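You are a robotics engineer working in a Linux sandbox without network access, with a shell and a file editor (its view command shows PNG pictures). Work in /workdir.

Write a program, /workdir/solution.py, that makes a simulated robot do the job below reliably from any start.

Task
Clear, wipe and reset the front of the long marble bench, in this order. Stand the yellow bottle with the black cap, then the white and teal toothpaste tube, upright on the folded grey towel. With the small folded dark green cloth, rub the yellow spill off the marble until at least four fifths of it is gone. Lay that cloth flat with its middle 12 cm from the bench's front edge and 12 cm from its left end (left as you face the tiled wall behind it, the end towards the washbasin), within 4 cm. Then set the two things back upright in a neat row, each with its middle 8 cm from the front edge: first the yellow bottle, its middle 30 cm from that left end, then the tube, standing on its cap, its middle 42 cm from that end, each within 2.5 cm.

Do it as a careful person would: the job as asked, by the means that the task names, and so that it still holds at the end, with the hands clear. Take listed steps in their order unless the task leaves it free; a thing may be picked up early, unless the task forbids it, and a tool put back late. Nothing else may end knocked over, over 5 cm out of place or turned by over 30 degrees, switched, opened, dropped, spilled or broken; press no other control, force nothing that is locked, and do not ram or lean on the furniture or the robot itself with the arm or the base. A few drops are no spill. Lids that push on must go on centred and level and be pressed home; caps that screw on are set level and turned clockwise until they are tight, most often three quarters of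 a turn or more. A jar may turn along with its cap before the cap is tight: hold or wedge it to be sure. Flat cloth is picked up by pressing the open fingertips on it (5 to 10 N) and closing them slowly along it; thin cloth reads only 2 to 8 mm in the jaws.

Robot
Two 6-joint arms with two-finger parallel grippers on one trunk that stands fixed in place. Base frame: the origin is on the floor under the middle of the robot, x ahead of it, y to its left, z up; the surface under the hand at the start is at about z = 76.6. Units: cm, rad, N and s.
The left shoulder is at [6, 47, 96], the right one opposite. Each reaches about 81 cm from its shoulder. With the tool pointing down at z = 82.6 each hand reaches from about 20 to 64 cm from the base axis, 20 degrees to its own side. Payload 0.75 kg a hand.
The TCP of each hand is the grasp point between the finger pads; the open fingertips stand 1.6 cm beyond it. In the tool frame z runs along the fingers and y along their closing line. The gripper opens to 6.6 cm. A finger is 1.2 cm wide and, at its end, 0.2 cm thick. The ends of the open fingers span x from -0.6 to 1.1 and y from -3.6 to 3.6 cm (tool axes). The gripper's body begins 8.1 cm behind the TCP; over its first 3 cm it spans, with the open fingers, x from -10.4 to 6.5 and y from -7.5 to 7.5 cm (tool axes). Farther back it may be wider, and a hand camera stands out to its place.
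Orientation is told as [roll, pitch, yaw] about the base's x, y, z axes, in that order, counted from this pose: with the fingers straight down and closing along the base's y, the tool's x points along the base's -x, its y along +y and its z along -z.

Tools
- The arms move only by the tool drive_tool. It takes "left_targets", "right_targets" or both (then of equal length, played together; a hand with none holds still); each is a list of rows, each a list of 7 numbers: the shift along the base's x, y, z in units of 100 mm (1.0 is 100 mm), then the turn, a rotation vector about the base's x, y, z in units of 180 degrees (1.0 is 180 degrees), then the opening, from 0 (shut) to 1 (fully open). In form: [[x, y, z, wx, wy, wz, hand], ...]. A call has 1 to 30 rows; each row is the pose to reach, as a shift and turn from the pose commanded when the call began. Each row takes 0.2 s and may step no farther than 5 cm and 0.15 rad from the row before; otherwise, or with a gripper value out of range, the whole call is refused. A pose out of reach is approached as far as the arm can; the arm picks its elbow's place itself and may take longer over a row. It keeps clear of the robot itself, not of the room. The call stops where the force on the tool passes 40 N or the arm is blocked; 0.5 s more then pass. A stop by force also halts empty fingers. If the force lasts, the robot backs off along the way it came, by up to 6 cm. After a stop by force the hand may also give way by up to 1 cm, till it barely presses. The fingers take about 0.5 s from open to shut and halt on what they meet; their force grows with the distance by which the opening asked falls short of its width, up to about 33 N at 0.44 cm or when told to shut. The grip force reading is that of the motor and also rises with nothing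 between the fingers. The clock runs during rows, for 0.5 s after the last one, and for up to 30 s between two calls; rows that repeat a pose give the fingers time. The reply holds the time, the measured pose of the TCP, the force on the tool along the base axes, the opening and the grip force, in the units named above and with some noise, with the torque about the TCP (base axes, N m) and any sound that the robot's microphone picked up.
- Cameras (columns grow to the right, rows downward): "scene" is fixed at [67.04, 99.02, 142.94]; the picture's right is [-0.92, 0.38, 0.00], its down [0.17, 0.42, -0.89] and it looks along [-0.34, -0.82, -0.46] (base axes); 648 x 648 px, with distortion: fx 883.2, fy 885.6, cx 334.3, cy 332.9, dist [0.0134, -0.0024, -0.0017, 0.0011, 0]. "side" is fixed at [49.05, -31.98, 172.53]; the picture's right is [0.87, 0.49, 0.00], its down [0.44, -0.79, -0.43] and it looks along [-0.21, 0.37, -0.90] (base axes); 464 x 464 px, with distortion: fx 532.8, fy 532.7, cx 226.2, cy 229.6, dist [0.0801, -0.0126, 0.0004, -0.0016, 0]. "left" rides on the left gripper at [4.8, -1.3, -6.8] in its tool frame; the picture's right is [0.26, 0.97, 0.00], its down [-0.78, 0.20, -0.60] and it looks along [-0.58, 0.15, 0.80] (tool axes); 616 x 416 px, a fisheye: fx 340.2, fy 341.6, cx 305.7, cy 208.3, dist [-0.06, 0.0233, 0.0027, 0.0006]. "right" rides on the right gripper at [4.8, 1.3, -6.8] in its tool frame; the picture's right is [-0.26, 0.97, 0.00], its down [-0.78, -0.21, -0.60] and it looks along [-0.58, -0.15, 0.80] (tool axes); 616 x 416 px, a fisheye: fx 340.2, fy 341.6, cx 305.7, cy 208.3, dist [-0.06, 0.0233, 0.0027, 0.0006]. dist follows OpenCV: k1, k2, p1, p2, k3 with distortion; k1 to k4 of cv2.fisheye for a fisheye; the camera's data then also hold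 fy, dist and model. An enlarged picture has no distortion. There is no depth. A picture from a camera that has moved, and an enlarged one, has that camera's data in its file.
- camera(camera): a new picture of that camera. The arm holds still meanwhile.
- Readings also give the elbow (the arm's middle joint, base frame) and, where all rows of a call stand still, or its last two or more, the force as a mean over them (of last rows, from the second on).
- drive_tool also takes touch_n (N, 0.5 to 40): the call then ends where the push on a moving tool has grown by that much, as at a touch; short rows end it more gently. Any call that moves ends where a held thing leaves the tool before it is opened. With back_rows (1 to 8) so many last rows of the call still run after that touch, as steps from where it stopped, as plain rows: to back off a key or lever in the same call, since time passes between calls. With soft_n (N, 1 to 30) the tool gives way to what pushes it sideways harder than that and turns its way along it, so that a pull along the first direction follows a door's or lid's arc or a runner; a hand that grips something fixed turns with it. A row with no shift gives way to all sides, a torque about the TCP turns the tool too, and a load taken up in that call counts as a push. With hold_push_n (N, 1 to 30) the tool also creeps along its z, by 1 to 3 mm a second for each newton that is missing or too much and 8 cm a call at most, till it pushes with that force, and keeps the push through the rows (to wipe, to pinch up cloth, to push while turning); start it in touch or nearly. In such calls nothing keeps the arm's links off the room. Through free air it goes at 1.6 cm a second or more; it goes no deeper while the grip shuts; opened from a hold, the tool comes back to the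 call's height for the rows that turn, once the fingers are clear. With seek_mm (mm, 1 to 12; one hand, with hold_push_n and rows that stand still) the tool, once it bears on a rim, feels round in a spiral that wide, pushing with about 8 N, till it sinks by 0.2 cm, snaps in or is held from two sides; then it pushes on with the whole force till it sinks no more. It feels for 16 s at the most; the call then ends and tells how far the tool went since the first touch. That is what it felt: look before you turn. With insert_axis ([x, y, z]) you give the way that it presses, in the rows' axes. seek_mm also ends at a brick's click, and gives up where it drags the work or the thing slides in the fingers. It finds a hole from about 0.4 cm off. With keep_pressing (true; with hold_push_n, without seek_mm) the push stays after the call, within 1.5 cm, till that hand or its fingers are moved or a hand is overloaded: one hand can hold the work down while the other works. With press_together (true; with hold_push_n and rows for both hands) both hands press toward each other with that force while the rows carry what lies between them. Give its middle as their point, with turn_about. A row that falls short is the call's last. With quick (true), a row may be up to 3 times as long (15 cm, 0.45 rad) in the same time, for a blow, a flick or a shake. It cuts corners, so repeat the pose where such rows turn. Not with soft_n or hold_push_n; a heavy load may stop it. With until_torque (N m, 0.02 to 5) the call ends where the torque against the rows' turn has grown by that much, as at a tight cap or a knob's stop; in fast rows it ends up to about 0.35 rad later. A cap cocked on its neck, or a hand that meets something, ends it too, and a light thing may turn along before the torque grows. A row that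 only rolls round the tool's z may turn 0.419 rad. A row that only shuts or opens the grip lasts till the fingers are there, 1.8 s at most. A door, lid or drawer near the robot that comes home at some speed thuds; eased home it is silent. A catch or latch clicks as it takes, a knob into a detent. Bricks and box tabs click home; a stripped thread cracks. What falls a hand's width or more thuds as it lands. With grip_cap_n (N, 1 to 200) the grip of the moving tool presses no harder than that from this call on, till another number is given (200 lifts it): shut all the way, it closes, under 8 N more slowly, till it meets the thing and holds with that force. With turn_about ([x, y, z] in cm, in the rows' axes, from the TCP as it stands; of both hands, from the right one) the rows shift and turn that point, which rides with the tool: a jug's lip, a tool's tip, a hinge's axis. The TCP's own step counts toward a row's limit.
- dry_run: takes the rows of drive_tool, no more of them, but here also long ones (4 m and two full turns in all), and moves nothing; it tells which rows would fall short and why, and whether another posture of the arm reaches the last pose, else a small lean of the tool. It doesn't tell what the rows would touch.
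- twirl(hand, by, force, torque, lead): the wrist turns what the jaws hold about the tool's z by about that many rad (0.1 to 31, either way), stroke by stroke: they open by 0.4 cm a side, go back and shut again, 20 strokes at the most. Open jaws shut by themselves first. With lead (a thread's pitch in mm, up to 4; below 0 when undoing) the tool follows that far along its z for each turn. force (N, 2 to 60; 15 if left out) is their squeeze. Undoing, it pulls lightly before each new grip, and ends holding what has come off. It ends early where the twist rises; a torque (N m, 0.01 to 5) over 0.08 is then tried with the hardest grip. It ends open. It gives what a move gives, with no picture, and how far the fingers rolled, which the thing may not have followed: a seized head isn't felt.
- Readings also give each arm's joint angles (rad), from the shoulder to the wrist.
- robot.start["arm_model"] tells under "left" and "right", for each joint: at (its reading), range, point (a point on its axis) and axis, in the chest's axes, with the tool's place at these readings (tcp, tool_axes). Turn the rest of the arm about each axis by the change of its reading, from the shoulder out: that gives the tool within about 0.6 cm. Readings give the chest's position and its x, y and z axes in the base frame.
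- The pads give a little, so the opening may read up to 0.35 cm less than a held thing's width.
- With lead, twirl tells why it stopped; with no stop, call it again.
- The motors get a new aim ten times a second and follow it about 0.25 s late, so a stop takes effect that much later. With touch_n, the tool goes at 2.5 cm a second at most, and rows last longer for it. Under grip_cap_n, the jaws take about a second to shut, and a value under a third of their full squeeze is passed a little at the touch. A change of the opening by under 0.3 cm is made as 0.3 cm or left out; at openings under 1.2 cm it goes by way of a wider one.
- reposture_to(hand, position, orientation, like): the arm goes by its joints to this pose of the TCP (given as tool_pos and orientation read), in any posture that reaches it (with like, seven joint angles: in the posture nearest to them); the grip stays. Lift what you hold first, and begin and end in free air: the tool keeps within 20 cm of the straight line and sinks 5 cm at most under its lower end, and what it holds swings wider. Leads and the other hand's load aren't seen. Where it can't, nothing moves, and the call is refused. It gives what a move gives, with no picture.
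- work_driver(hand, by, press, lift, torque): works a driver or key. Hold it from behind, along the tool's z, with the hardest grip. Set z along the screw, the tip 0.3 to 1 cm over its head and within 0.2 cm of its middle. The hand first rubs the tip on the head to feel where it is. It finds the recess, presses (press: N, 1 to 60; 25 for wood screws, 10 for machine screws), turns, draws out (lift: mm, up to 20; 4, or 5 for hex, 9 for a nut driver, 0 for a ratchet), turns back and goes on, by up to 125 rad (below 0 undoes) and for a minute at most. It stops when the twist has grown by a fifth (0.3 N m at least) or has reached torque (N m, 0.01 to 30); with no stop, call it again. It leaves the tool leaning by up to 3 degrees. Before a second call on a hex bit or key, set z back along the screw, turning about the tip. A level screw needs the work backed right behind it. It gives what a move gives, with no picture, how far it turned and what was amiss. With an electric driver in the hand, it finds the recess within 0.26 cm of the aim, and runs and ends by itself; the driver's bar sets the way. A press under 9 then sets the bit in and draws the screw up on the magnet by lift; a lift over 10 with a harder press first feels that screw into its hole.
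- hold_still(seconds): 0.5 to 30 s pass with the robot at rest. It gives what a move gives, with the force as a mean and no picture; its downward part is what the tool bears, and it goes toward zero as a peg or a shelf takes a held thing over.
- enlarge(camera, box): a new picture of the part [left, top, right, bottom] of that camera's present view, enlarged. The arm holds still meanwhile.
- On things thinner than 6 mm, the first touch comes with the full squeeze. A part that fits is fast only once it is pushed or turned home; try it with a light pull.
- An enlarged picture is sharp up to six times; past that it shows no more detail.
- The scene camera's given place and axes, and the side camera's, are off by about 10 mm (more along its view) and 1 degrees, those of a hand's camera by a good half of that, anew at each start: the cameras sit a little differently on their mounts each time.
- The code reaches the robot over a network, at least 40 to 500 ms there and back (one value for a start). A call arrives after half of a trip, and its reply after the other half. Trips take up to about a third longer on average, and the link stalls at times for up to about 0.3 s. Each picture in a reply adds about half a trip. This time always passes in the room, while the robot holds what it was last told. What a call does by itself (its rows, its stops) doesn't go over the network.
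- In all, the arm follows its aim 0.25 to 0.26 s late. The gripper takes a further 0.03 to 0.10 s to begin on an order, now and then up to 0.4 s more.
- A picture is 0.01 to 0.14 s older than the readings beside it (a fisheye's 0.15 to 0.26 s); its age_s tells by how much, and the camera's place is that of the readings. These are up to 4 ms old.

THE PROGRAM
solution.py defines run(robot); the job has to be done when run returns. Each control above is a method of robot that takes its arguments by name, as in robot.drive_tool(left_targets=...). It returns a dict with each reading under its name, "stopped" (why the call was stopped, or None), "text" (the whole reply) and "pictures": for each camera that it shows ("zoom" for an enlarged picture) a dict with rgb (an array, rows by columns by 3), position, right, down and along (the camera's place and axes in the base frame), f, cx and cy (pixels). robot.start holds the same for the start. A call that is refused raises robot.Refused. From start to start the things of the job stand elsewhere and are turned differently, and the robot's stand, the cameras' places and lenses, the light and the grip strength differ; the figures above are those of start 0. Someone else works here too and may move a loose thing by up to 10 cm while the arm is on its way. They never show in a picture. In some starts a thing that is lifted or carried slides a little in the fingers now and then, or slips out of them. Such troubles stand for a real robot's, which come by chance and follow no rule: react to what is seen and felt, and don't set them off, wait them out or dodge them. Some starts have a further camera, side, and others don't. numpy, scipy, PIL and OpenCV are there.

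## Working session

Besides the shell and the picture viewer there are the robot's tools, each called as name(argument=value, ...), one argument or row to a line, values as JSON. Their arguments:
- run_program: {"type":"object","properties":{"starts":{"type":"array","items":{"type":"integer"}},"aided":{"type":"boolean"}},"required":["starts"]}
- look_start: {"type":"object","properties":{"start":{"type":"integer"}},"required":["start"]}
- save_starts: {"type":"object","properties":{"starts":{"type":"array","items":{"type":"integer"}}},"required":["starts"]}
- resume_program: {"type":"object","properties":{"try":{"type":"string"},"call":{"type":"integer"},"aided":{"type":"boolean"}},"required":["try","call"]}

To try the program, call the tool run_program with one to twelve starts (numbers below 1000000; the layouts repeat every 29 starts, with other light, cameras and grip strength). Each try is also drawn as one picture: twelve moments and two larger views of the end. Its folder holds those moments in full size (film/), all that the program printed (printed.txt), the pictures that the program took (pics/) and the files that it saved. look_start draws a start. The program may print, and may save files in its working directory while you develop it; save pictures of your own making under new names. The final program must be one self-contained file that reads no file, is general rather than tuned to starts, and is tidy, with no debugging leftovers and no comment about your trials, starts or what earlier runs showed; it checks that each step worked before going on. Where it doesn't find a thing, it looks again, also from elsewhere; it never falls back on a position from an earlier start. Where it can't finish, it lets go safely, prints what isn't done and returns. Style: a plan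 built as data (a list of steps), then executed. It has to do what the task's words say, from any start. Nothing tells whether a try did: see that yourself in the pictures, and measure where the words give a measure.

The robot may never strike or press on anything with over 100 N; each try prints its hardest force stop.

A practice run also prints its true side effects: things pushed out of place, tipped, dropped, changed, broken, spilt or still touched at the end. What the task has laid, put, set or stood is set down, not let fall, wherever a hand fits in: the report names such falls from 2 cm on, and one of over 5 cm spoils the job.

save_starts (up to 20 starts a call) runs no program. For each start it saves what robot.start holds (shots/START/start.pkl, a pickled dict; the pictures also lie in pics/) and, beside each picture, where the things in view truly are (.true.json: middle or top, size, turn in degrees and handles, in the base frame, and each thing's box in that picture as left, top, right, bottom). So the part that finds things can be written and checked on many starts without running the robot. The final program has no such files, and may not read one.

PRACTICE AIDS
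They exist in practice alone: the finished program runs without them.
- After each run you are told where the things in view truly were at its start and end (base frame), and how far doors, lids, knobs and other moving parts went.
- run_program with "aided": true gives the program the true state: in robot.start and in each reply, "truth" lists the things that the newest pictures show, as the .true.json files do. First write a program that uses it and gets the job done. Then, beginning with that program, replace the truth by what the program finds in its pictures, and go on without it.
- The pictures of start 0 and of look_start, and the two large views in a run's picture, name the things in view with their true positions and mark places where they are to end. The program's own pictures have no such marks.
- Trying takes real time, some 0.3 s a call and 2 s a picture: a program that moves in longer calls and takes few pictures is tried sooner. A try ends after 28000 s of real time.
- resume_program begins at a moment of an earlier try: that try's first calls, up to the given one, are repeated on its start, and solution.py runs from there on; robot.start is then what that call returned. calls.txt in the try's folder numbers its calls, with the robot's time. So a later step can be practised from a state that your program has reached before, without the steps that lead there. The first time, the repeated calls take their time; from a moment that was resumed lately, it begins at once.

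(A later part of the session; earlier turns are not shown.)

```bash
cd /workdir && ls && wc -l src/*.py && cat src/a_head.py
```

```text
__pycache__
build.sh
dev
old
pics
runs
shots
solution.py
src
start0
  349 src/a_head.py
  252 src/b_see.py
  197 src/c_plan.py
  113 src/d_rig.py
  441 src/e_job.py
   50 src/z_dbg.py
 1402 total
"""Clear, wipe and reset the front of the marble bench.

Units are cm, rad and N, in the robot's base frame. The arms' readings are off by
several degrees, so both hand cameras first survey the bench, and the veins of the
marble give each arm's joint offsets. All poses below are true poses.
"""
import itertools
from dataclasses import dataclass

import cv2
import numpy as np
from scipy.optimize import least_squares
from scipy.spatial.transform import Rotation

TOP = 76.6                      # height of the marble
GRIP = 10.9                     # height of the grip above a tall thing's foot
UP = np.array([0.0, 0.0, 1.0])
FINGERS_DOWN = np.diag([-1.0, 1.0, -1.0])
FINGERTIPS = np.array([1.0, 0.0, 1.6])      # in the tool frame
HANDS = ("left", "right")
OTHER = {"left": "right", "right": "left"}


class Trouble(Exception):
    """Something did not go as planned."""


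# ---------------------------------------------------------------- geometry

def turn(vector):
    """Rotation matrix of a rotation vector."""
    return cv2.Rodrigues(np.asarray(vector, float))[0]


def turn_between(start, end):
    """Rotation vector, in base axes, that takes one orientation to another."""
    return Rotation.from_matrix(end @ start.T).as_rotvec()


def squared_up(axes):
    u, _, vt = np.linalg.svd(np.array(axes, float).T)
    return u @ vt


def stacked(*columns):
    return np.stack(np.broadcast_arrays(*columns), -1).astype(float)


def at_height(places, z):
    places = np.asarray(places, float)
    return stacked(places[..., 0], places[..., 1], z)


def along(heading):
    return stacked(np.cos(heading), np.sin(heading), 0.0)


def apart(first, second):
    """Distance as seen from above."""
    return np.linalg.norm(np.asarray(first)[..., :2] - np.asarray(second)[..., :2], axis=-1)


def hand_pose(places, heading, lean):
    """A hand's pose: the fingers point down, lean towards the heading and close level."""
    return stacked(*np.moveaxis(np.asarray(places, float), -1, 0), heading, lean)


def tool_axes(poses):
    forward, lean = along(poses[..., 3]), poses[..., 4:]
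    x, z = -np.cos(lean) * forward - np.sin(lean) * UP, np.sin(lean) * forward - np.cos(lean) * UP
    return np.stack([x, np.cross(z, x), z], -1)


def shifted(poses, shift):
    return hand_pose(poses[..., :3] + shift, poses[..., 3], poses[..., 4])


def drawn_back(poses, distance):
    return shifted(poses, -np.asarray(distance)[..., None] * tool_axes(poses)[..., 2])


def filled_in(poses, step=2.0):
    """A path through these places or hand poses, in short steps."""
    path = [np.asarray(poses[0], float)]
    for pose in poses[1:]:
        change = pose - path[-1]
        length = max(np.linalg.norm(change[:3]), 25 * np.linalg.norm(change[3:]))
        path.extend(np.linspace(path[-1], pose, int(length / step) + 2)[1:])


def wrap(angle, period=2 * np.pi):
    return (angle + period / 2) % period - period / 2


def blur(image, sigma):
    return cv2.GaussianBlur(image, (0, 0), sigma)


class Lens:
    """The fisheye of a hand's camera. Points and rays are in the camera's axes."""

    def __init__(self, picture):
        self.focal = np.array([picture["f"], picture.get("fy", picture["f"])])
        self.centre = np.array([picture["cx"], picture["cy"]])
        self.dist = np.asarray(picture.get("dist", np.zeros(4)), float)
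        self.unhidden = np.ones(picture["rgb"].shape[:2], np.float32)       # by the open fingers

    def _bend(self, angle):
        k, square = self.dist, angle * angle
        return 1 + square * (k[0] + square * (k[1] + square * (k[2] + square * k[3])))

    def pixels(self, points):
        radius = np.hypot(points[..., 0], points[..., 1]) + 1e-9
        angle = np.arctan2(radius, points[..., 2])
        return points[..., :2] * (angle * self._bend(angle) / radius)[..., None] * self.focal + self.centre

    def rays(self, pixels):
        flat = (pixels - self.centre) / self.focal
        bent = np.linalg.norm(flat, axis=-1) + 1e-9
        angle = bent
        for _ in range(5):
            angle = bent / self._bend(angle)
        return np.concatenate([flat * (np.sin(angle) / bent)[..., None], np.cos(angle)[..., None]], -1)

    def sample(self, image, points):
        """Values of an image where a table of points is seen, 0 outside it."""
        return cv2.remap(image, self.pixels(points).astype(np.float32), None, cv2.INTER_LINEAR)


class Arm:
    """Kinematics of one arm, with the offsets of its joints and of its camera."""

    JOINTS = [0, 1, 3, 4, 5, 6]

    def __init__(self, start, hand):
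        model, chest = start["arm_model"][hand], np.array(start["chest position"])
        self.hand = hand
        self.home = np.array(model["at"])[self.JOINTS]
        self.limits = np.array(model["range"])[self.JOINTS]
        self.points = np.array(model["point"])[self.JOINTS] + chest
        self.axes = np.array(model["axis"])[self.JOINTS]
        self.axes /= np.linalg.norm(self.axes, axis=1, keepdims=True)
        self.tcp, self.tool = np.array(model["tcp"]) + chest, squared_up(model["tool_axes"])
        self.shoulder = self.points[1]
        picture = start["pictures"][hand]
        place, axes = self.read_pose(start)
        self.mount = ((picture["position"] - place) @ axes,
                      axes.T @ squared_up([picture[k] for k in ("right", "down", "along")]))
        self.errors = np.zeros(12)      # six joints, the camera's shift, the camera's turn
        self.lens = Lens(picture)

    def read_pose(self, reading):
        turned = Rotation.from_euler("xyz", reading[self.hand + "_orientation"]).as_matrix()
        return np.array(reading[self.hand + "_tool_pos"]), turned @ FINGERS_DOWN

    def read_joints(self, reading):
        return np.array(reading[self.hand + "_joint angles"])[self.JOINTS]

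    def chain(self, joints):
        """TCP, tool axes, and a point and the axis of each joint."""
        rotation, shift, points, axes = np.eye(3), np.zeros(3), [], []
        for point, axis, angle in zip(self.points, self.axes, joints - self.home):
            points.append(rotation @ point + shift)
            axes.append(rotation @ axis)
            rotation = rotation @ turn(axis * angle)
            shift = points[-1] - rotation @ point
        return rotation @ self.tcp + shift, rotation @ self.tool, np.array(points), np.array(axes)

    def true_pose(self, joints):
        return self.chain(joints + self.errors[:6])[:2]

    def camera_pose(self, joints, errors=None):
        errors = self.errors if errors is None else errors
        place, axes = self.chain(joints + errors[:6])[:2]
        return place + axes @ (self.mount[0] + errors[6:9]), axes @ turn(errors[9:]) @ self.mount[1]

    def solve(self, place, axes, seed):
        """Joint readings at which the tool truly has this pose; None if out of reach."""
        joints = np.array(seed, float)
        for _ in range(50):
            now, now_axes, points, joint_axes = self.chain(joints + self.errors[:6])
            miss = np.r_[place - now, 20 * cv2.Rodrigues(axes @ now_axes.T)[0].ravel()]
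            if np.linalg.norm(miss) < 0.02:
                return joints
            jacobian = np.vstack([np.cross(joint_axes, now - points).T, 20 * joint_axes.T])
            step = jacobian.T @ np.linalg.solve(jacobian @ jacobian.T + 0.5 * np.eye(6), miss)
            joints = np.clip(joints + step * min(1.0, 0.4 / np.abs(step).max()), *self.limits.T)
        return None

    def heading_to(self, place):
        return np.arctan2(place[..., 1] - self.shoulder[1], place[..., 0] - self.shoulder[0])

    def slack(self, poses):
        """How far, roughly in cm, hand poses keep from a straight wrist and from a stretched arm.

        Near full stretch the joints' friction reads as a force that would stop the arm.
        """
        upper, fore, hand = np.linalg.norm(np.diff([*self.points[[1, 2, 4]], self.tcp], axis=0), axis=1)
        fingers = tool_axes(poses)[..., 2]
        wrist = poses[..., :3] - hand * fingers
        span, out = np.linalg.norm(wrist - self.shoulder, axis=-1), apart(wrist, self.shoulder)
        pitch = (np.arctan2(wrist[..., 2] - self.shoulder[2], out)
                 - np.arccos(np.clip((span ** 2 + fore ** 2 - upper ** 2) / (2 * span * fore), -1, 1)))
        heading = self.heading_to(wrist)
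        outward = (fingers * along(heading)).sum(-1)
        bend = np.arccos(np.clip(np.cos(pitch) * outward + np.sin(pitch) * fingers[..., 2], -1, 1))
        downward = np.sin(pitch) * outward - np.cos(pitch) * fingers[..., 2]
        return np.min([0.95 * (upper + fore) - span, 15 * (bend - 0.25), 15 * (downward - 0.1), out - 14,
                       10 * (2.5 - np.abs(poses[..., 3] - heading))], 0)


class View:
    """A picture and the camera that took it."""

    def __init__(self, picture, arm, joints):
        self.rgb, self.arm, self.joints, self.shades = picture["rgb"], arm, joints, {}
        self.update_pose()
        self._measure_colours()

    def update_pose(self):
        self.place, self.axes = self.arm.camera_pose(self.joints)

    def rays_to(self, points):
        local = (points - self.place) @ self.axes
        return local / np.linalg.norm(local, axis=-1, keepdims=True)

    def sample(self, image, points):
        return self.arm.lens.sample(image, (points - self.place) @ self.axes)

    def shade_at(self, shade, points):
        """How much of a shade is seen at a table of points, and which of them are in sight."""
        if shade not in self.shades:
            values = SHADES[shade](self)
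            known = self.arm.lens.unhidden * np.isfinite(values)
            latest = list(self.shades.items())[-1:]
            self.shades = dict(latest + [(shade, np.dstack([np.nan_to_num(values) * known, known]))])
        return np.moveaxis(self.sample(self.shades[shade], points), -1, 0)

    def _measure_colours(self):
        """Logarithmic brightness, redness and yellowness, all counted from the marble's."""
        height, width = self.rgb.shape[:2]
        rays = self.arm.lens.rays(stacked(*np.meshgrid(np.arange(width), np.arange(height)))) @ self.axes.T
        ground = self.place + rays * (TOP - self.place[2]) / np.minimum(rays[..., 2:], -1e-3)
        logs = np.log(blur(self.rgb.astype(np.float32), 0.7) + 4)
        light = logs.mean(2)
        red, yellow = logs[..., 0] - logs[..., 1], logs[..., :2].mean(2) - logs[..., 2]
        bench = (np.abs(ground[..., 0] - 46) < 17) & (np.abs(ground[..., 1] + 20) < 50)
        if bench.sum() < 2000:
            bench = np.ones_like(bench)
        level = np.percentile(light[bench], 80)
        bright = bench & (light > level - 0.2)
        self.light = light - level
        self.red, self.yellow = red - np.median(red[bright]), yellow - np.median(yellow[bright])
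        self.steep = np.linalg.norm(ground - self.place, axis=-1) < 3.3 * (self.place[2] - TOP)


# ------------------------------------------------------------- calibration

CELL = 0.2
CORNER = np.array([14.0, -70.0])
GRID = at_height(CORNER + CELL * np.stack(np.mgrid[:320, :610], -1), TOP)
ERROR_SPREAD = np.array([0.02, 0.012, 0.012, 0.06, 0.04, 0.06] + [0.6] * 3 + [0.008] * 3)


def veins(view):
    """The bare marble's pattern as seen from straight above, and where it is seen."""
    slope = np.hypot(cv2.Sobel(view.light, cv2.CV_32F, 1, 0), cv2.Sobel(view.light, cv2.CV_32F, 0, 1)) / 8
    other = ((np.hypot(blur(view.red, 1.2), blur(view.yellow, 1.2)) > 0.05) | (view.light < -0.45)
             | (slope > 0.045) | ~view.steep | (view.rgb.min(2) > 252))
    bare = 1 - cv2.dilate(other.astype(np.float32), np.ones((5, 5), np.uint8))
    seen = (view.sample(bare, GRID) > 0.99).astype(np.float32)
    light = view.sample(view.light, GRID) * seen

    def mean(image, sigma):
        return blur(image, sigma) / (blur(seen, sigma) + 1e-6)

    pattern = (mean(light, 1) - mean(light, 4)) * seen
    return np.clip(pattern / np.sqrt(mean(pattern ** 2, 10) + 1e-5), -2.5, 2.5), seen


def match_veins(first, second, half, search):
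    """Places on the marble where patches of one pattern lie, and where the other has them."""
    size, reach = 2 * half + 1, half + search
    shared = (cv2.blur(first[1], (size, size)) > 0.6) & (cv2.blur(second[1], (size, size)) > 0.4)
    padded, found = np.pad(second[0], reach), []
    for i, j in half + 12 * np.argwhere(shared[half:-half:12, half:-half:12]):
        patch, mask = (image[i - half:i + half + 1, j - half:j + half + 1] for image in first)
        window = padded[i:i + 2 * reach + 1, j:j + 2 * reach + 1]
        energy = cv2.matchTemplate(window ** 2, mask, cv2.TM_CCORR).clip(0) + 40
        score = cv2.matchTemplate(window, patch, cv2.TM_CCORR) / np.sqrt(energy * (patch ** 2).sum() + 1e-6)
        u, v = np.unravel_index(score.argmax(), score.shape)
        if score[u, v] > 0.4 and min(u, v) > 0 and max(u, v) < 2 * search:
            du, dv = ((a - c) / (2 * (a - 2 * b + c) - 1e-9)
                      for a, b, c in (score[u - 1:u + 2, v], score[u, v - 1:v + 2]))
            found.append((i, j, i + u + du - search, j + v + dv - search))
    found = np.reshape(found, (-1, 2, 2)) * CELL + CORNER
    if len(found) < 10:
        return found[:0]
    fit, agree = cv2.estimateAffine2D(found[:, 0].copy(), found[:, 1].copy(), ransacReprojThreshold=0.5)
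    if fit is None or agree.sum() < max(10, 0.55 * len(found)):
        return found[:0]
    return found[agree.ravel() > 0]


def mask_fingers(arm, views):
    """The open fingers are what stays dark in nearly all of a hand's views."""
    dark = np.percentile([view.light for view in views if view.arm is arm], 75, axis=0) < -0.9
    arm.lens.unhidden = 1 - cv2.dilate(dark.astype(np.float32), np.ones((7, 7), np.uint8))


def calibrate(arms, views):
    """Fit the arms' errors so that all views agree on the marble.

    Returns the remaining disagreement in rad and the count of matches across the two hands.
    """
    def misses(errors):
        errors = dict(zip(HANDS, errors.reshape(2, -1) * ERROR_SPREAD))
        places, axes = map(np.array, zip(*(v.arm.camera_pose(v.joints, errors[v.arm.hand]) for v in views)))
        directions = np.einsum("npij,npj->npi", axes[owners], rays)
        origins = places[owners]
        ranges = (TOP - origins[..., 2]) / directions[..., 2]
        hits = origins[..., :2] + directions[..., :2] * ranges[..., None]
        return (hits[:, 0] - hits[:, 1]) / ranges.mean(1, keepdims=True)

    def residuals(errors):
        scaled = misses(errors) / 0.003
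        return np.r_[0.4 * (scaled / (1 + (scaled ** 2).sum(1, keepdims=True)) ** 0.3).ravel(), errors]

    errors = np.concatenate([arms[hand].errors / ERROR_SPREAD for hand in HANDS])
    for half, search in ((16, 45), (16, 30), (12, 6)):
        patterns = [veins(view) for view in views]
        owners, rays = [], []
        for a, b in zip(*np.triu_indices(len(views), 1)):
            found = at_height(match_veins(patterns[a], patterns[b], half, search), TOP)
            found = found[::1 + len(found) // 40]
            owners += [(a, b)] * len(found)
            rays.append(np.stack([views[a].rays_to(found[:, 0]), views[b].rays_to(found[:, 1])], 1))
        if len(owners) < 50:
            return np.inf, 0
        owners, rays = np.array(owners), np.concatenate(rays)
        errors = least_squares(residuals, errors, max_nfev=25).x
        for hand, fitted in zip(HANDS, errors.reshape(2, -1)):
            arms[hand].errors = fitted * ERROR_SPREAD
        for view in views:
            view.update_pose()
    across = sum(views[a].arm is not views[b].arm for a, b in owners)
    return np.median(np.linalg.norm(misses(errors), axis=1)), across
```

```bash
cd /workdir && cat src/b_see.py
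```

```text
# -------------------------------------------------------------- perception

def ramp(values, low, high):
    return np.clip((values - low) / (high - low), 0, 1).astype(np.float32)


SHADES = {      # how much a pixel has of each shade; nan where something else is in the way
    "yellow": lambda v: (ramp(v.yellow - 1.5 * v.red - 0.3 * np.maximum(v.light + 0.2, 0), 0.04, 0.14)
                         * ramp(v.red, -0.15, -0.05)),
    "black": lambda v: ramp(v.light, -0.6, -1.1),
    "teal": lambda v: (ramp(np.minimum(-v.red, -2 * v.yellow), 0.03, 0.35)
                       * ramp(v.yellow - v.red, -0.1, 0.0) * ramp(v.light, -1.7, -1.3)),
    "green": lambda v: ramp(-v.red, 0.15, 0.3) * ramp(v.yellow, 0.02, 0.12),
    "grey": lambda v: np.where((v.light > -1.15) & (np.hypot(v.red, v.yellow) < 0.1),
                               ramp(v.light, -0.08, -0.3), np.nan),
    "marble": lambda v: ramp(v.light, -0.6, -0.35) * ramp(np.hypot(v.red, v.yellow), 0.11, 0.05),
    "spill": lambda v: np.clip(v.yellow, -0.1, 0.2) * ramp(v.red, -0.1, -0.05) * ramp(v.light, -0.7, -0.5),
}


def marks(weight, heights, towards=(0,), sides=(0,), across=(0,)):
    """Points of a thing: up its axis, towards the camera, to either side, along its own x."""
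    points = [(h, t, s * sign, a) for h in heights for t in towards for s in sides for a in across
              for sign in (1, -1)]
    return np.c_[points, np.full(len(points), weight / len(points))]


def ring(weight, height, radius):
    return np.vstack([marks(weight / 4, [height], [radius * np.cos(a)], [radius * np.sin(a)])
                      for a in (0.2, 0.6, 1.0, 1.3)])


@dataclass(frozen=True, eq=False)
class Thing:
    """Seen from above, a thing is a rectangle (core, in half sizes) grown by a radius."""
    name: str
    height: float
    core: tuple
    radius: float


@dataclass(frozen=True, eq=False)
class Flat(Thing):
    """A folded piece of cloth."""
    shade: str


@dataclass(frozen=True, eq=False)
class Tall(Thing):
    """A thing that is to stand upright. Its looks are marks where a shade is (+) or is not (-)."""
    anchor: float           # height of its most telling shade, which is listed first
    looks: dict
    grip_force: float
    grip_widths: tuple

    @property
    def is_round(self):
        return self.core[0] == self.core[1]


BODY, CRIMP = (2, 4, 6, 8, 10, 12), np.linspace(-2.4, 2.4, 7)
BOTTLE = Tall("bottle", 17.1, (0.0, 0.0), 2.4, anchor=7.0, grip_force=15, grip_widths=(4.0, 5.2), looks={
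    "yellow": np.vstack([marks(0.6, BODY, sides=(1.0, 2.0, 2.25)), marks(-0.4, BODY, sides=(2.55, 2.85))]),
    "black": np.vstack([marks(0.2, [16.4], sides=(0.6, 1.05)), marks(-0.15, [16.4], sides=(1.5, 1.9)),
                        marks(0.1, [17.1], (-0.6, -1.05)), marks(-0.08, [17.2], (-1.5, -2.0)),
                        marks(0.1, (15.9, 16.2), [1.2]), marks(-0.08, (14.9, 15.3), [1.3])])})
TUBE = Tall("tube", 16.5, (1.0, 0.0), 1.8, anchor=3.0, grip_force=12, grip_widths=(0.8, 5.4), looks={
    "teal": np.vstack([ring(0.6, 3.0, 1.7), ring(-0.35, 2.0, 1.7), marks(-0.25, [3.0], sides=(2.1, 2.5)),
                       marks(0.4, [16.3], across=CRIMP), marks(-0.2, (15.6, 17.0), across=CRIMP),
                       marks(-0.1, [16.3], across=(-3.2, 3.2))])})
TOWEL = Flat("towel", 5.5, (11.9, 8.8), 0.0, shade="grey")
CLOTH = Flat("cloth", 2.0, (7.3, 6.3), 0.0, shade="green")
THINGS = (BOTTLE, TUBE, TOWEL, CLOTH)


@dataclass
class Sighting:
    """Where a thing is: the middle of its foot, and its own axes with z along its height."""
    foot: np.ndarray
    axes: np.ndarray
    score: float = 1.0

    @property
    def yaw(self):
        return np.arctan2(self.axes[1, 0], self.axes[0, 0])

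    @property
    def tilt(self):
        return np.arccos(np.clip(self.axes[2, 2], -1, 1))

    @property
    def lies(self):
        return self.tilt > 0.5

    def local(self, points):
        return (points - self.foot) @ self.axes

    def point(self, *local):
        return self.foot + self.axes @ local

    def pose(self, thing):
        return np.r_[self.point(0, 0, thing.anchor), Rotation.from_matrix(self.axes).as_euler("yxz")]


def pose_axes(poses):
    """Axes of poses that are given as the anchor's x, y, z, two tilts and a yaw."""
    return Rotation.from_euler("yxz", poses[..., 3:]).as_matrix()


def likeness(thing, poses, views):
    """How well the views show the thing at each pose, from 0 to 1."""
    axes = pose_axes(poses)
    upward = axes[:, :, 2]
    total, seen = np.zeros(len(poses)), np.full(len(poses), 0.3)
    for view in views:
        side = np.cross(upward, view.place - poses[:, :3])
        side /= np.linalg.norm(side, axis=1, keepdims=True)
        frame = np.stack([upward, np.cross(side, upward), side, axes[:, :, 0]], 1)
        for shade, table in thing.looks.items():
            points = poses[:, None, :3] + (table[:, :4] - [thing.anchor, 0, 0, 0]) @ frame
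            values, visible = view.shade_at(shade, points)
            total += values @ table[:, 4]
            seen += visible @ table[:, 4].clip(0)
    return total / seen


def refine(thing, pose, spread, views):
    """The best pose nearby, by ever narrower random draws. What the views leave open stays as it is."""
    random = np.random.default_rng(0)
    pose, spread = np.array(pose, float), np.array(spread, float)
    first, doubt = pose, spread + 1e-6
    for _ in range(9):
        poses = pose + spread * random.standard_normal((160, 6))
        cost = 0.01 * (((poses - first) / doubt) ** 2).sum(1) - likeness(thing, poses, views)
        best = poses[np.argsort(cost)[:16]]
        pose, spread = best.mean(0), 0.35 * spread + 0.65 * best.std(0)
    axes = pose_axes(pose)
    return Sighting(pose[:3] - thing.anchor * axes[:, 2], axes, likeness(thing, pose[None], views)[0])


def find_tall(thing, views):
    """The thing's best pose, standing or lying, on the marble or at the towel's height."""
    cells = GRID[::3, ::3].reshape(-1, 3)
    found = []
    for level in (TOP, TOP + TOWEL.height):
        for tilt, lift in ((0.0, thing.anchor), (np.pi / 2, thing.radius)):
            anchors = at_height(cells, level + lift)
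            samples = [view.shade_at(next(iter(thing.looks)), anchors[:, None]) for view in views]
            values, visible = np.sum(samples, 0)[..., 0]
            anchors = anchors[np.argsort(-values / (visible + 0.5))[:250]]
            yaws = np.arange(24) * np.pi / 12 if tilt else np.arange(1 if thing.is_round else 6) * np.pi / 6
            poses = np.array([(*anchor, 0, tilt, yaw) for anchor in anchors for yaw in yaws])
            best = poses[likeness(thing, poses, views).argmax()]
            found.append(refine(thing, best, pose_doubt(thing, tilt > 0), views))
    return max(found, key=lambda sighting: sighting.score)


def pose_doubt(thing, lies):
    """How far a first guess at a pose may be off."""
    return [0.8, 0.8, 0.3, 0, 0.05, 0.15] if lies else [0.5, 0.5, 0, 0, 0, 0 if thing.is_round else 0.4]


def find_near(thing, known, views):
    """The thing's pose: where it was, or shifted by up to a hand's width."""
    shifts = np.mgrid[-11:11:0.7, -11:11:0.7].reshape(2, -1).T
    poses = known.pose(thing) + np.pad(shifts, ((0, 0), (0, 4)))
    same, moved = (refine(thing, pose, pose_doubt(thing, known.lies), views)
                   for pose in (known.pose(thing), poses[likeness(thing, poses, views).argmax()]))
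    return moved if moved.score > same.score + 0.05 else same


def find_held(thing, grip, yaw, views):
    """The pose of a thing in the fingers, in which it may have slid or swung."""
    pitches, hangs = np.mgrid[-0.9:0.91:0.06, GRIP - 1:GRIP + 5:0.4].reshape(2, -1)
    turned = Rotation.from_rotvec(np.outer(pitches, along(grip[3] + np.pi / 2))) * Rotation.from_rotvec(yaw * UP)
    poses = np.c_[grip[:3] + (thing.anchor - hangs)[:, None] * turned.apply(UP), turned.as_euler("yxz")]
    best = poses[(likeness(thing, poses, views) - 0.1 * np.abs(pitches)).argmax()]
    return refine(thing, best, [0.3, 0.3, 0.4, 0.04, 0.04, 0 if thing.is_round else 0.2], views)


def mosaic(views, shade, heights=(0.0,)):
    """A shade as seen from straight above, at all of these heights over the marble, and where it is seen."""
    values, visible = np.zeros((2, *GRID.shape[:2]), np.float32)
    for view in views:
        shown, known = np.moveaxis([view.shade_at(shade, GRID + height * UP) for height in heights], 1, 0)
        lacking = (known - shown).max(0)
        sure = np.maximum(known.min(0), lacking) if len(heights) > 1 else known[0]
        weight = 1 / (1 + (np.linalg.norm(GRID - view.place, axis=-1) / (view.place[2] - TOP) / 2.2) ** 6)
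        values += weight * (sure - lacking)
        visible += weight * sure
    return values / (visible + 1e-3), ramp(visible, 0.0, 0.2)


def match_outline(image, seen, inside, reach, yaws, rim=2.5, allowed=True):
    """The place and yaw at which an outline best parts the shade from the rest.

    inside gives the depth of points within the outline, below 0 for those outside.
    """
    offsets = CELL * np.stack(np.mgrid[-reach:reach + 1, -reach:reach + 1], -1)
    best = Sighting(np.zeros(3), np.eye(3), -np.inf)
    for yaw in yaws:
        depth = inside(offsets @ turn(yaw * UP)[:2, :2])
        means = []
        for part in (depth > 0, (depth < 0) & (depth > -rim)):
            kernel = (part / part.sum()).astype(np.float32)
            total, share = (cv2.filter2D(layer, -1, kernel, borderType=cv2.BORDER_CONSTANT)
                            for layer in (image * seen, seen))
            means.append((total / (share + 0.02), share))
        score = (means[0][0] - means[1][0]) * ramp(np.minimum(means[0][1], means[1][1]), 0.2, 0.5) * allowed
        index = np.unravel_index(score.argmax(), score.shape)
        if score[index] > best.score:
            best = Sighting(GRID[index].copy(), turn(yaw * UP), score[index])
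    return best


def flat_mosaic(thing, views):
    return mosaic(views, thing.shade, (0.1 * thing.height, 0.7 * thing.height))


def find_flat(thing, views, corner):
    """A flat thing's best place on the front part of the bench."""
    image, seen = flat_mosaic(thing, views)
    half, within = np.array(thing.core), inset(corner, GRID)
    return match_outline(image, seen * (within > 0.3), lambda points: (half - np.abs(points)).min(-1),
                         int((np.hypot(*half) + 3) / CELL), np.arange(36) * np.pi / 36,
                         allowed=(within > 2) & (corner.local(GRID)[..., 0] < 42))


def is_covered(place, thing, views):
    """False if the views show bare marble round a place that a flat thing is thought to cover."""
    image, seen = flat_mosaic(thing, views)
    return ((1 - image) * seen)[apart(GRID, place) < 3.0].mean() < 0.45


def find_corner(views):
    """The bench's front left corner; its x runs to the wall, its y out over the left end."""
    def inside(points):
        depth = np.minimum(points[..., 0], -points[..., 1])
        return np.where(depth < 1.5, depth, np.nan)

    image, seen = mosaic(views, "marble")
    return match_outline(image, seen, inside, int(30 / CELL), np.radians(np.arange(-8, 9)), rim=1.5)


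def find_yellow(views, free):
    """The cells of the grid, among the free ones, that are stained yellow, and how many are unseen."""
    image, seen = mosaic(views, "spill")
    known = free & (seen > 0.5)
    stained = known & (blur(image, 1.0) > np.median(image[known]) + 0.045)
    return cv2.morphologyEx(stained.astype(np.uint8), cv2.MORPH_OPEN, np.ones((3, 3), np.uint8)) > 0, free & ~known
```

```bash
cd /workdir && cat src/c_plan.py src/d_rig.py
```

```text
# ---------------------------------------------------------------- planning

SAFE = 103.5        # an empty hand at this height passes over everything
LIFT = 3.0          # carried things stay this little above what lies below
PARK = {"left": np.array([26, 38, 110, -0.4, 0.0]), "right": np.array([26, -38, 110, 0.4, 0.0])}
LEANS = np.radians([15, 20, 25, 30, 35, 40])
SWINGS = np.radians(np.arange(-90, 91, 7.5))        # headings, from straight out of the shoulder
HAND_SHAPE = np.array(
    [(x * (1 + 1.5 * s), y * (3.6 + 3.9 * s), 1.6 - 9.7 * s)
     for s in np.linspace(0, 1, 5) for x in (-0.6, 1.1) for y in (-1, 1)]
    + [(x, y, -8.1) for x in np.linspace(-10.4, 6.5, 6) for y in np.linspace(-7.5, 7.5, 5)]
    + [(7.0, y, -6.0) for y in (-2.5, 2.5)]
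    + [(5 * np.cos(a), 5 * np.sin(a), z) for a in np.arange(6) * np.pi / 3 for z in (-13, -18)])


def outline(thing, where):
    """Points along a tall thing, or round a flat one."""
    if isinstance(thing, Tall):
        return filled_in([where.foot, where.point(0, 0, thing.height)], 5.0)
    return filled_in([where.point(x * thing.core[0], y * thing.core[1], thing.height / 2)
                      for x, y in ((1, 1), (1, -1), (-1, -1), (-1, 1), (1, 1))], 2.5)


def side_gap(thing, where, points):
    """Distance of points from a thing's outline, below 0 within it."""
    out = np.abs(where.local(points)[..., :2]) - thing.core
    return np.linalg.norm(out.clip(0), axis=-1) + out.max(-1).clip(max=0) - thing.radius


def gap(scene, points):
    """Distance of points from the nearest thing of a scene."""
    nearest = np.full(points.shape[:-1], np.inf)
    for thing, where in scene.items():
        side = side_gap(thing, where, points)
        end = np.abs(where.local(points)[..., 2] - thing.height / 2) - thing.height / 2
        nearest = np.minimum(nearest, np.hypot(side.clip(0), end.clip(0)) + np.maximum(side, end).clip(max=0))
    return nearest


def carried(poses, local):
    """Where points that ride with the tool are at each pose."""
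    return poses[..., None, :3] + local @ np.swapaxes(tool_axes(poses), -1, -2)


def hand_gap(scene, poses):
    return gap(scene, carried(poses, HAND_SHAPE)).min(-1)


def inset(corner, points):
    """How far points lie within the bench's front edge and left end."""
    local = corner.local(points)
    return np.minimum(local[..., 0], -local[..., 1])


def grip_point(where):
    """Where a tall thing is gripped; on a lying one, so high that the fingertips stay clear."""
    point = where.point(0, 0, GRIP)
    return at_height(point, max(point[2], TOP + 2.3))


def stand_off(grips):
    """Where a hand waits before it goes to a grip along its fingers."""
    return drawn_back(grips, np.clip((SAFE - grips[..., 2]) / np.cos(grips[..., 4]), 15.0, 21.0))


def rate(arm, grips, scene):
    """The merits of grips by reach and room. A grip is usable if its merit is above 0."""
    reach = np.min([arm.slack(poses) for poses in (grips, shifted(grips, LIFT * UP), stand_off(grips))], 0)
    merit, usable = np.zeros_like(reach), reach > 0
    room = np.min([hand_gap(scene, drawn_back(grips[usable], back)) for back in (0, 4, 8)], 0)
    merit[usable] = np.minimum(reach[usable].clip(max=2.5) + 0.5, room.clip(max=3.5) - 0.5)
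    return merit


def rate_grips(arm, foot, scene, yaw=None):
    """Grips on a thing that stands at a place, by lean and heading, and their merits.

    With a yaw, the jaws should meet the thing's flat sides.
    """
    grips = hand_pose(foot + GRIP * UP, arm.heading_to(foot) + SWINGS, LEANS[:, None])
    ease = np.exp(-0.15 * SWINGS ** 2 - 2 * (LEANS[:, None] - 0.42) ** 2)
    if yaw is not None:
        askew = np.abs(wrap(grips[..., 3] - yaw, np.pi))
        ease = ease * np.maximum(np.exp(-(askew / 0.85) ** 4 - 0.3 * askew), 0.4 * (askew > 1.45))
    return grips, rate(arm, grips, scene) * ease


def pair_grips(picks, puts):
    """The best pick and put with the same lean, which keeps the thing upright, and their merit."""
    merits = np.minimum(picks[1].max(-1), puts[1].max(-1)) + 0.05 * (picks[1].max(-1) + puts[1].max(-1))
    lean = merits.argmax()
    merit = min(picks[1][lean].max(), puts[1][lean].max())
    return (*(grips[lean, rates[lean].argmax()] for grips, rates in (picks, puts)), merit)


def detours(start, end):
    """The straight way between two places, and ways by one point beside it."""
    side = along(np.arctan2(end[1] - start[1], end[0] - start[0]) + np.pi / 2)
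    yield filled_in([start, end], 1.5)
    for share in (0.0, 0.15, 0.3, 0.5, 0.7, 0.85, 1.0):
        for aside in (-16, -12, -9, -6, -3, 3, 6, 9, 12, 16):
            yield filled_in([start, start + share * (end - start) + aside * side, end], 1.5)


def floor_below(scene, places, margin):
    """Height of the highest thing within a margin of each place."""
    floor = np.full(len(places), TOP)
    for thing, where in scene.items():
        top = max(where.foot[2], where.point(0, 0, thing.height)[2]) + thing.radius * np.sin(where.tilt)
        near = gap({thing: where}, at_height(places, where.point(0, 0, thing.height / 2)[2])) < margin
        floor[near] = np.maximum(floor[near], top)
    return floor


def plan_carry(arm, thing, pick, put, scene, corner):
    """A low way for a held thing, round what is tall if possible, and its merit."""
    best, best_merit = None, -np.inf
    tall = {other: where for other, where in scene.items() if isinstance(other, Tall) and not where.lies}
    low = {other: where for other, where in scene.items() if other not in tall}
    for places in detours(pick[:3], put[:3]):
        travelled = np.r_[0, np.cumsum(apart(places[1:], places[:-1]))] + 1e-3
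        for below, cost in ((low, 0.0), (scene, 2.5)):
            floor = floor_below(below, places, thing.radius + 3.0)
            floor[[0, -1]] = np.maximum(floor[[0, -1]], np.array([pick[2], put[2]]) - GRIP)
            feet = at_height(places, (floor - 1.5 * np.abs(travelled - travelled[:, None])).max(1) + LIFT)
            load = feet[:, None] + np.outer(np.linspace(0, thing.height, 5), UP)
            room = min(gap(tall, load).min() - thing.radius - thing.core[0], 3.5)
            edge = inset(corner, feet).min() - 1.0
            cost += 0.04 * travelled[-1]
            if room < 0.5 or min(room, edge) - cost <= best_merit:
                continue
            for early, late in ((0.0, 1.0), (0.5, 1.0), (0.0, 0.5)):
                heading = np.interp(travelled / travelled[-1], (early, late), (pick[3], put[3]))
                path = hand_pose(feet + GRIP * UP, heading, put[4])
                least = min(room, hand_gap(scene, path).min())
                if arm.slack(path).min() > -0.5 and least > 0.5 and min(least, edge) - cost > best_merit:
                    best, best_merit = path, min(least, edge) - cost
    return best, best_merit


def plan_raising(arm, thing, where, spots, scene):
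    """Ways that take up a lying thing and set it down at one of some spots.

    Yields the merit, the hand's path and whether the thing then stands. Where it cannot be stood
    up at once, it is laid down again with its foot away from the shoulder, which makes that easy.
    """
    point, footward = grip_point(where), np.arctan2(-where.axes[1, 2], -where.axes[0, 2])
    swings = np.radians(np.arange(-135, 136, 15))
    for sense, slant in itertools.product((1, -1), np.radians([45, 35, 25, 15, 0, -15, -30])):
        heading = arm.heading_to(point) + wrap(footward + (sense < 0) * np.pi - arm.heading_to(point))
        pick = hand_pose(point, heading, sense * slant)
        pick_merit = min(rate(arm, pick[None], scene)[0], 2 * (carried(pick, HAND_SHAPE[4:])[:, 2].min() - TOP))
        if pick_merit < 0.5:
            continue
        load = (outline(thing, where) - point) @ tool_axes(pick)
        for stands, height, rise in ((True, GRIP, GRIP), (False, 2.3, 0.0)):
            puts = hand_pose(spots[:, None] + height * UP, arm.heading_to(spots)[:, None] + swings,
                             pick[4] - sense * where.tilt * stands).reshape(-1, 5)
            merits = np.minimum(rate(arm, puts, scene), pick_merit) * np.exp(-apart(puts, pick) / 60)
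            if stands:
                merits *= np.exp(-0.5 * puts[:, 4] ** 2 - 0.05 * (puts[:, 3] - heading) ** 2)
            else:
                outward = sense * np.cos(puts[:, 3] - arm.heading_to(puts))
                merits *= 0.1 * ramp(outward, -0.3, 0.7) * np.exp(-apart(puts, arm.shoulder) / 60)
            for index in np.argsort(-merits)[:min(12, (merits > 0).sum())]:
                floor = floor_below(scene, filled_in([point, puts[index, :3]]), 8.0).max()
                level = max(floor + max(rise, height), point[2]) + LIFT
                over = filled_in([shifted(end, (level - end[2]) * UP) for end in (pick, puts[index])])
                path = np.vstack([pick, over, puts[index]])
                room = min(hand_gap(scene, over).min(), gap(scene, carried(path[1:], load)).min() - thing.radius)
                if room > 1.0 and arm.slack(over).min() > 0:
                    yield merits[index], path, stands
                    break


def pressing_poses(arm, tips, heading):
    """Hand poses that put the fingertips at these places, leaning as the reach needs it."""
    lean = np.radians(np.clip(2.6 * (apart(tips, arm.shoulder) - 50), 0, 42))
    poses = hand_pose(tips, heading, lean)
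    return shifted(poses, -tool_axes(poses) @ FINGERTIPS)


def plan_look(arm, points, keep_off, swing=0.0):
    """A pose above everything, away from some places, that brings these points well into view."""
    middle = points.mean(0)
    distances, swings, leans = (grid.ravel() for grid in np.meshgrid(
        np.arange(4, 64, 4), np.arange(-1.2, 1.3, 0.15), np.arange(-0.1, 0.7, 0.1)))
    heading = arm.heading_to(middle) + swings
    poses = hand_pose(at_height(middle - distances[:, None] * along(heading), SAFE + 2), heading, leans)
    local = ((points - poses[:, None, :3]) @ tool_axes(poses) - arm.mount[0]) @ arm.mount[1]
    margin = cv2.distanceTransform(np.pad(arm.lens.unhidden[1:-1, 1:-1], 1).astype(np.uint8), cv2.DIST_L2, 3)
    in_view = ramp(arm.lens.sample(margin, local), 0, 40).mean(1)
    usable = (arm.slack(poses) > 0) & (poses[:, 0] > 18) & (apart(poses[:, None], keep_off).min(1) > 26)
    merit = 100 * in_view - np.abs(distances - 16) - 25 * np.abs(swings - swing)
    return poses[usable][merit[usable].argmax()] if usable.any() else PARK[arm.hand]


# ------------------------------------------------------------------ motion

class Rig:
    """The robot, moved in true poses."""

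    def __init__(self, robot):
        self.robot, self.reading = robot, robot.start
        self.arms = {hand: Arm(robot.start, hand) for hand in HANDS}
        self.opening, self.loaded = dict.fromkeys(HANDS, 1.0), dict.fromkeys(HANDS, False)

    def joints(self, hand):
        return self.arms[hand].read_joints(self.reading)

    def width(self, hand):
        return self.reading[hand + "_width"]

    def pose(self, hand):
        arm = self.arms[hand]
        place, axes = arm.true_pose(self.joints(hand))
        heading = arm.heading_to(place) + wrap(np.arctan2(-axes[0, 1], axes[1, 1]) - arm.heading_to(place))
        return hand_pose(place, heading, np.arctan2(-axes[2, 0], -axes[2, 2]))

    def look(self, hand):
        picture = self.robot.camera(camera=hand)["pictures"][hand]
        return View(picture, self.arms[hand], self.joints(hand))

    def drive(self, hand, rows, **options):
        """Returns whether the rows ran to their end; a stop by force does not count as trouble yet."""
        try:
            self.reading = self.robot.drive_tool(**{hand + "_targets": np.array(rows).tolist()}, **options)
        except self.robot.Refused as refusal:
            raise Trouble(f"a move was refused: {refusal}") from None
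        stopped = self.reading["stopped"]
        if stopped and "left the tool" in stopped:
            self.loaded[hand] = False
            raise Trouble(f"the load slipped out of the {hand} hand")
        if stopped and "force" not in stopped:
            raise Trouble(f"the {hand} hand was stopped: {stopped}")
        return not stopped

    def follow(self, hand, poses, speed, stretch=29, blind=False):
        """Go through these poses at so many cm a row, taking up the lag after each stretch of rows.

        A blind move makes only the steps between the poses, so a push of the soft arm stays as it is.
        """
        arm, joints, stops = self.arms[hand], self.joints(hand), []
        for pose in filled_in(poses if blind else [self.pose(hand), *poses], speed):
            joints = arm.solve(pose[:3], tool_axes(pose), joints)
            if joints is None:
                raise Trouble(f"the {hand} hand cannot reach {pose[:3].round(1)}")
            stops.append(arm.chain(joints)[:2])
        done, halts = 0, 0
        while done < len(stops) - 1:
            ahead = stops[done:done + stretch + 1]
            place, axes = ahead[0] if blind else arm.chain(self.joints(hand))[:2]
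            steps = np.array([[*(goal - place) / 10, *turn_between(axes, goal_axes) / np.pi]
                              for goal, goal_axes in ahead + ahead[-1:]])
            steps -= np.outer(1 - ramp(np.arange(len(steps)), 0, min(3, len(steps) - 1)), steps[0])
            if self.drive(hand, np.c_[steps[1:], np.full(len(steps) - 1, self.opening[hand])]):
                done += stretch
                continue
            halts += 1
            if blind or halts > 2:
                raise Trouble(f"the {hand} hand meets too much force")
            place = arm.chain(self.joints(hand))[0]
            done += np.argmin([np.linalg.norm(goal - place) for goal, _ in ahead[:-1]])

    def settle(self, hand, pose, within=0.25):
        """Take up what the soft joints have left of a move."""
        for _ in range(4):
            miss = self.pose(hand) - pose
            if np.linalg.norm(miss[:3]) < within and np.abs(miss[3:]).max() < 0.02 + within / 50:
                return
            self.follow(hand, [pose], 1.5)

    def travel(self, hand, pose):
        """Take an empty hand to a pose, by way of the safe height."""
        now = self.pose(hand)
        if np.abs(now - pose)[:3].max() < 2.0 and np.abs(now - pose)[3:].max() < 0.1:
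            return
        above = [shifted(end, max(SAFE - end[2], 0) * UP) for end in (now, pose)]
        self.follow(hand, [*above, pose], 2.6)

    def make_way_for(self, hand):
        self.travel(OTHER[hand], PARK[OTHER[hand]])

    def grip(self, hand, force):
        self.opening[hand] = 0.0
        any(self.drive(hand, [[0.0] * 7] * 3, grip_cap_n=force) for _ in range(3))
        self.loaded[hand] = self.width(hand) > 0.5

    def release(self, hand):
        self.opening[hand], self.loaded[hand] = 1.0, False
        any(self.drive(hand, [[0.0] * 6 + [1.0]]) for _ in range(3))

    def lower_to_touch(self, hand, height=-np.inf):
        """Step down until the hand sinks no further: at the height expected, or against a clear push."""
        for _ in range(40):
            before = self.pose(hand)[2]
            ran = self.drive(hand, [[0, 0, -0.025 * step, 0, 0, 0, self.opening[hand]] for step in (1, 2, 2)])
            after, push = self.pose(hand)[2], self.reading[hand + "_wrist_force"][2]
            note("   down", round(after - height, 2), round(after - before, 2), self.reading[hand + "_wrist_force"])  #DBG
            if (before - after < 0.12 or not ran) and (after < height + 0.5 or push > 11) or push > 17:
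                return

    def withdraw(self, hand):
        """Draw the open hand back along its fingers until it is clear of what it held."""
        now = self.pose(hand)
        if now[2] < SAFE - 1.5:
            self.follow(hand, [drawn_back(now, 7.0)], 1.2)
            self.follow(hand, [stand_off(now)], 2.0)
```

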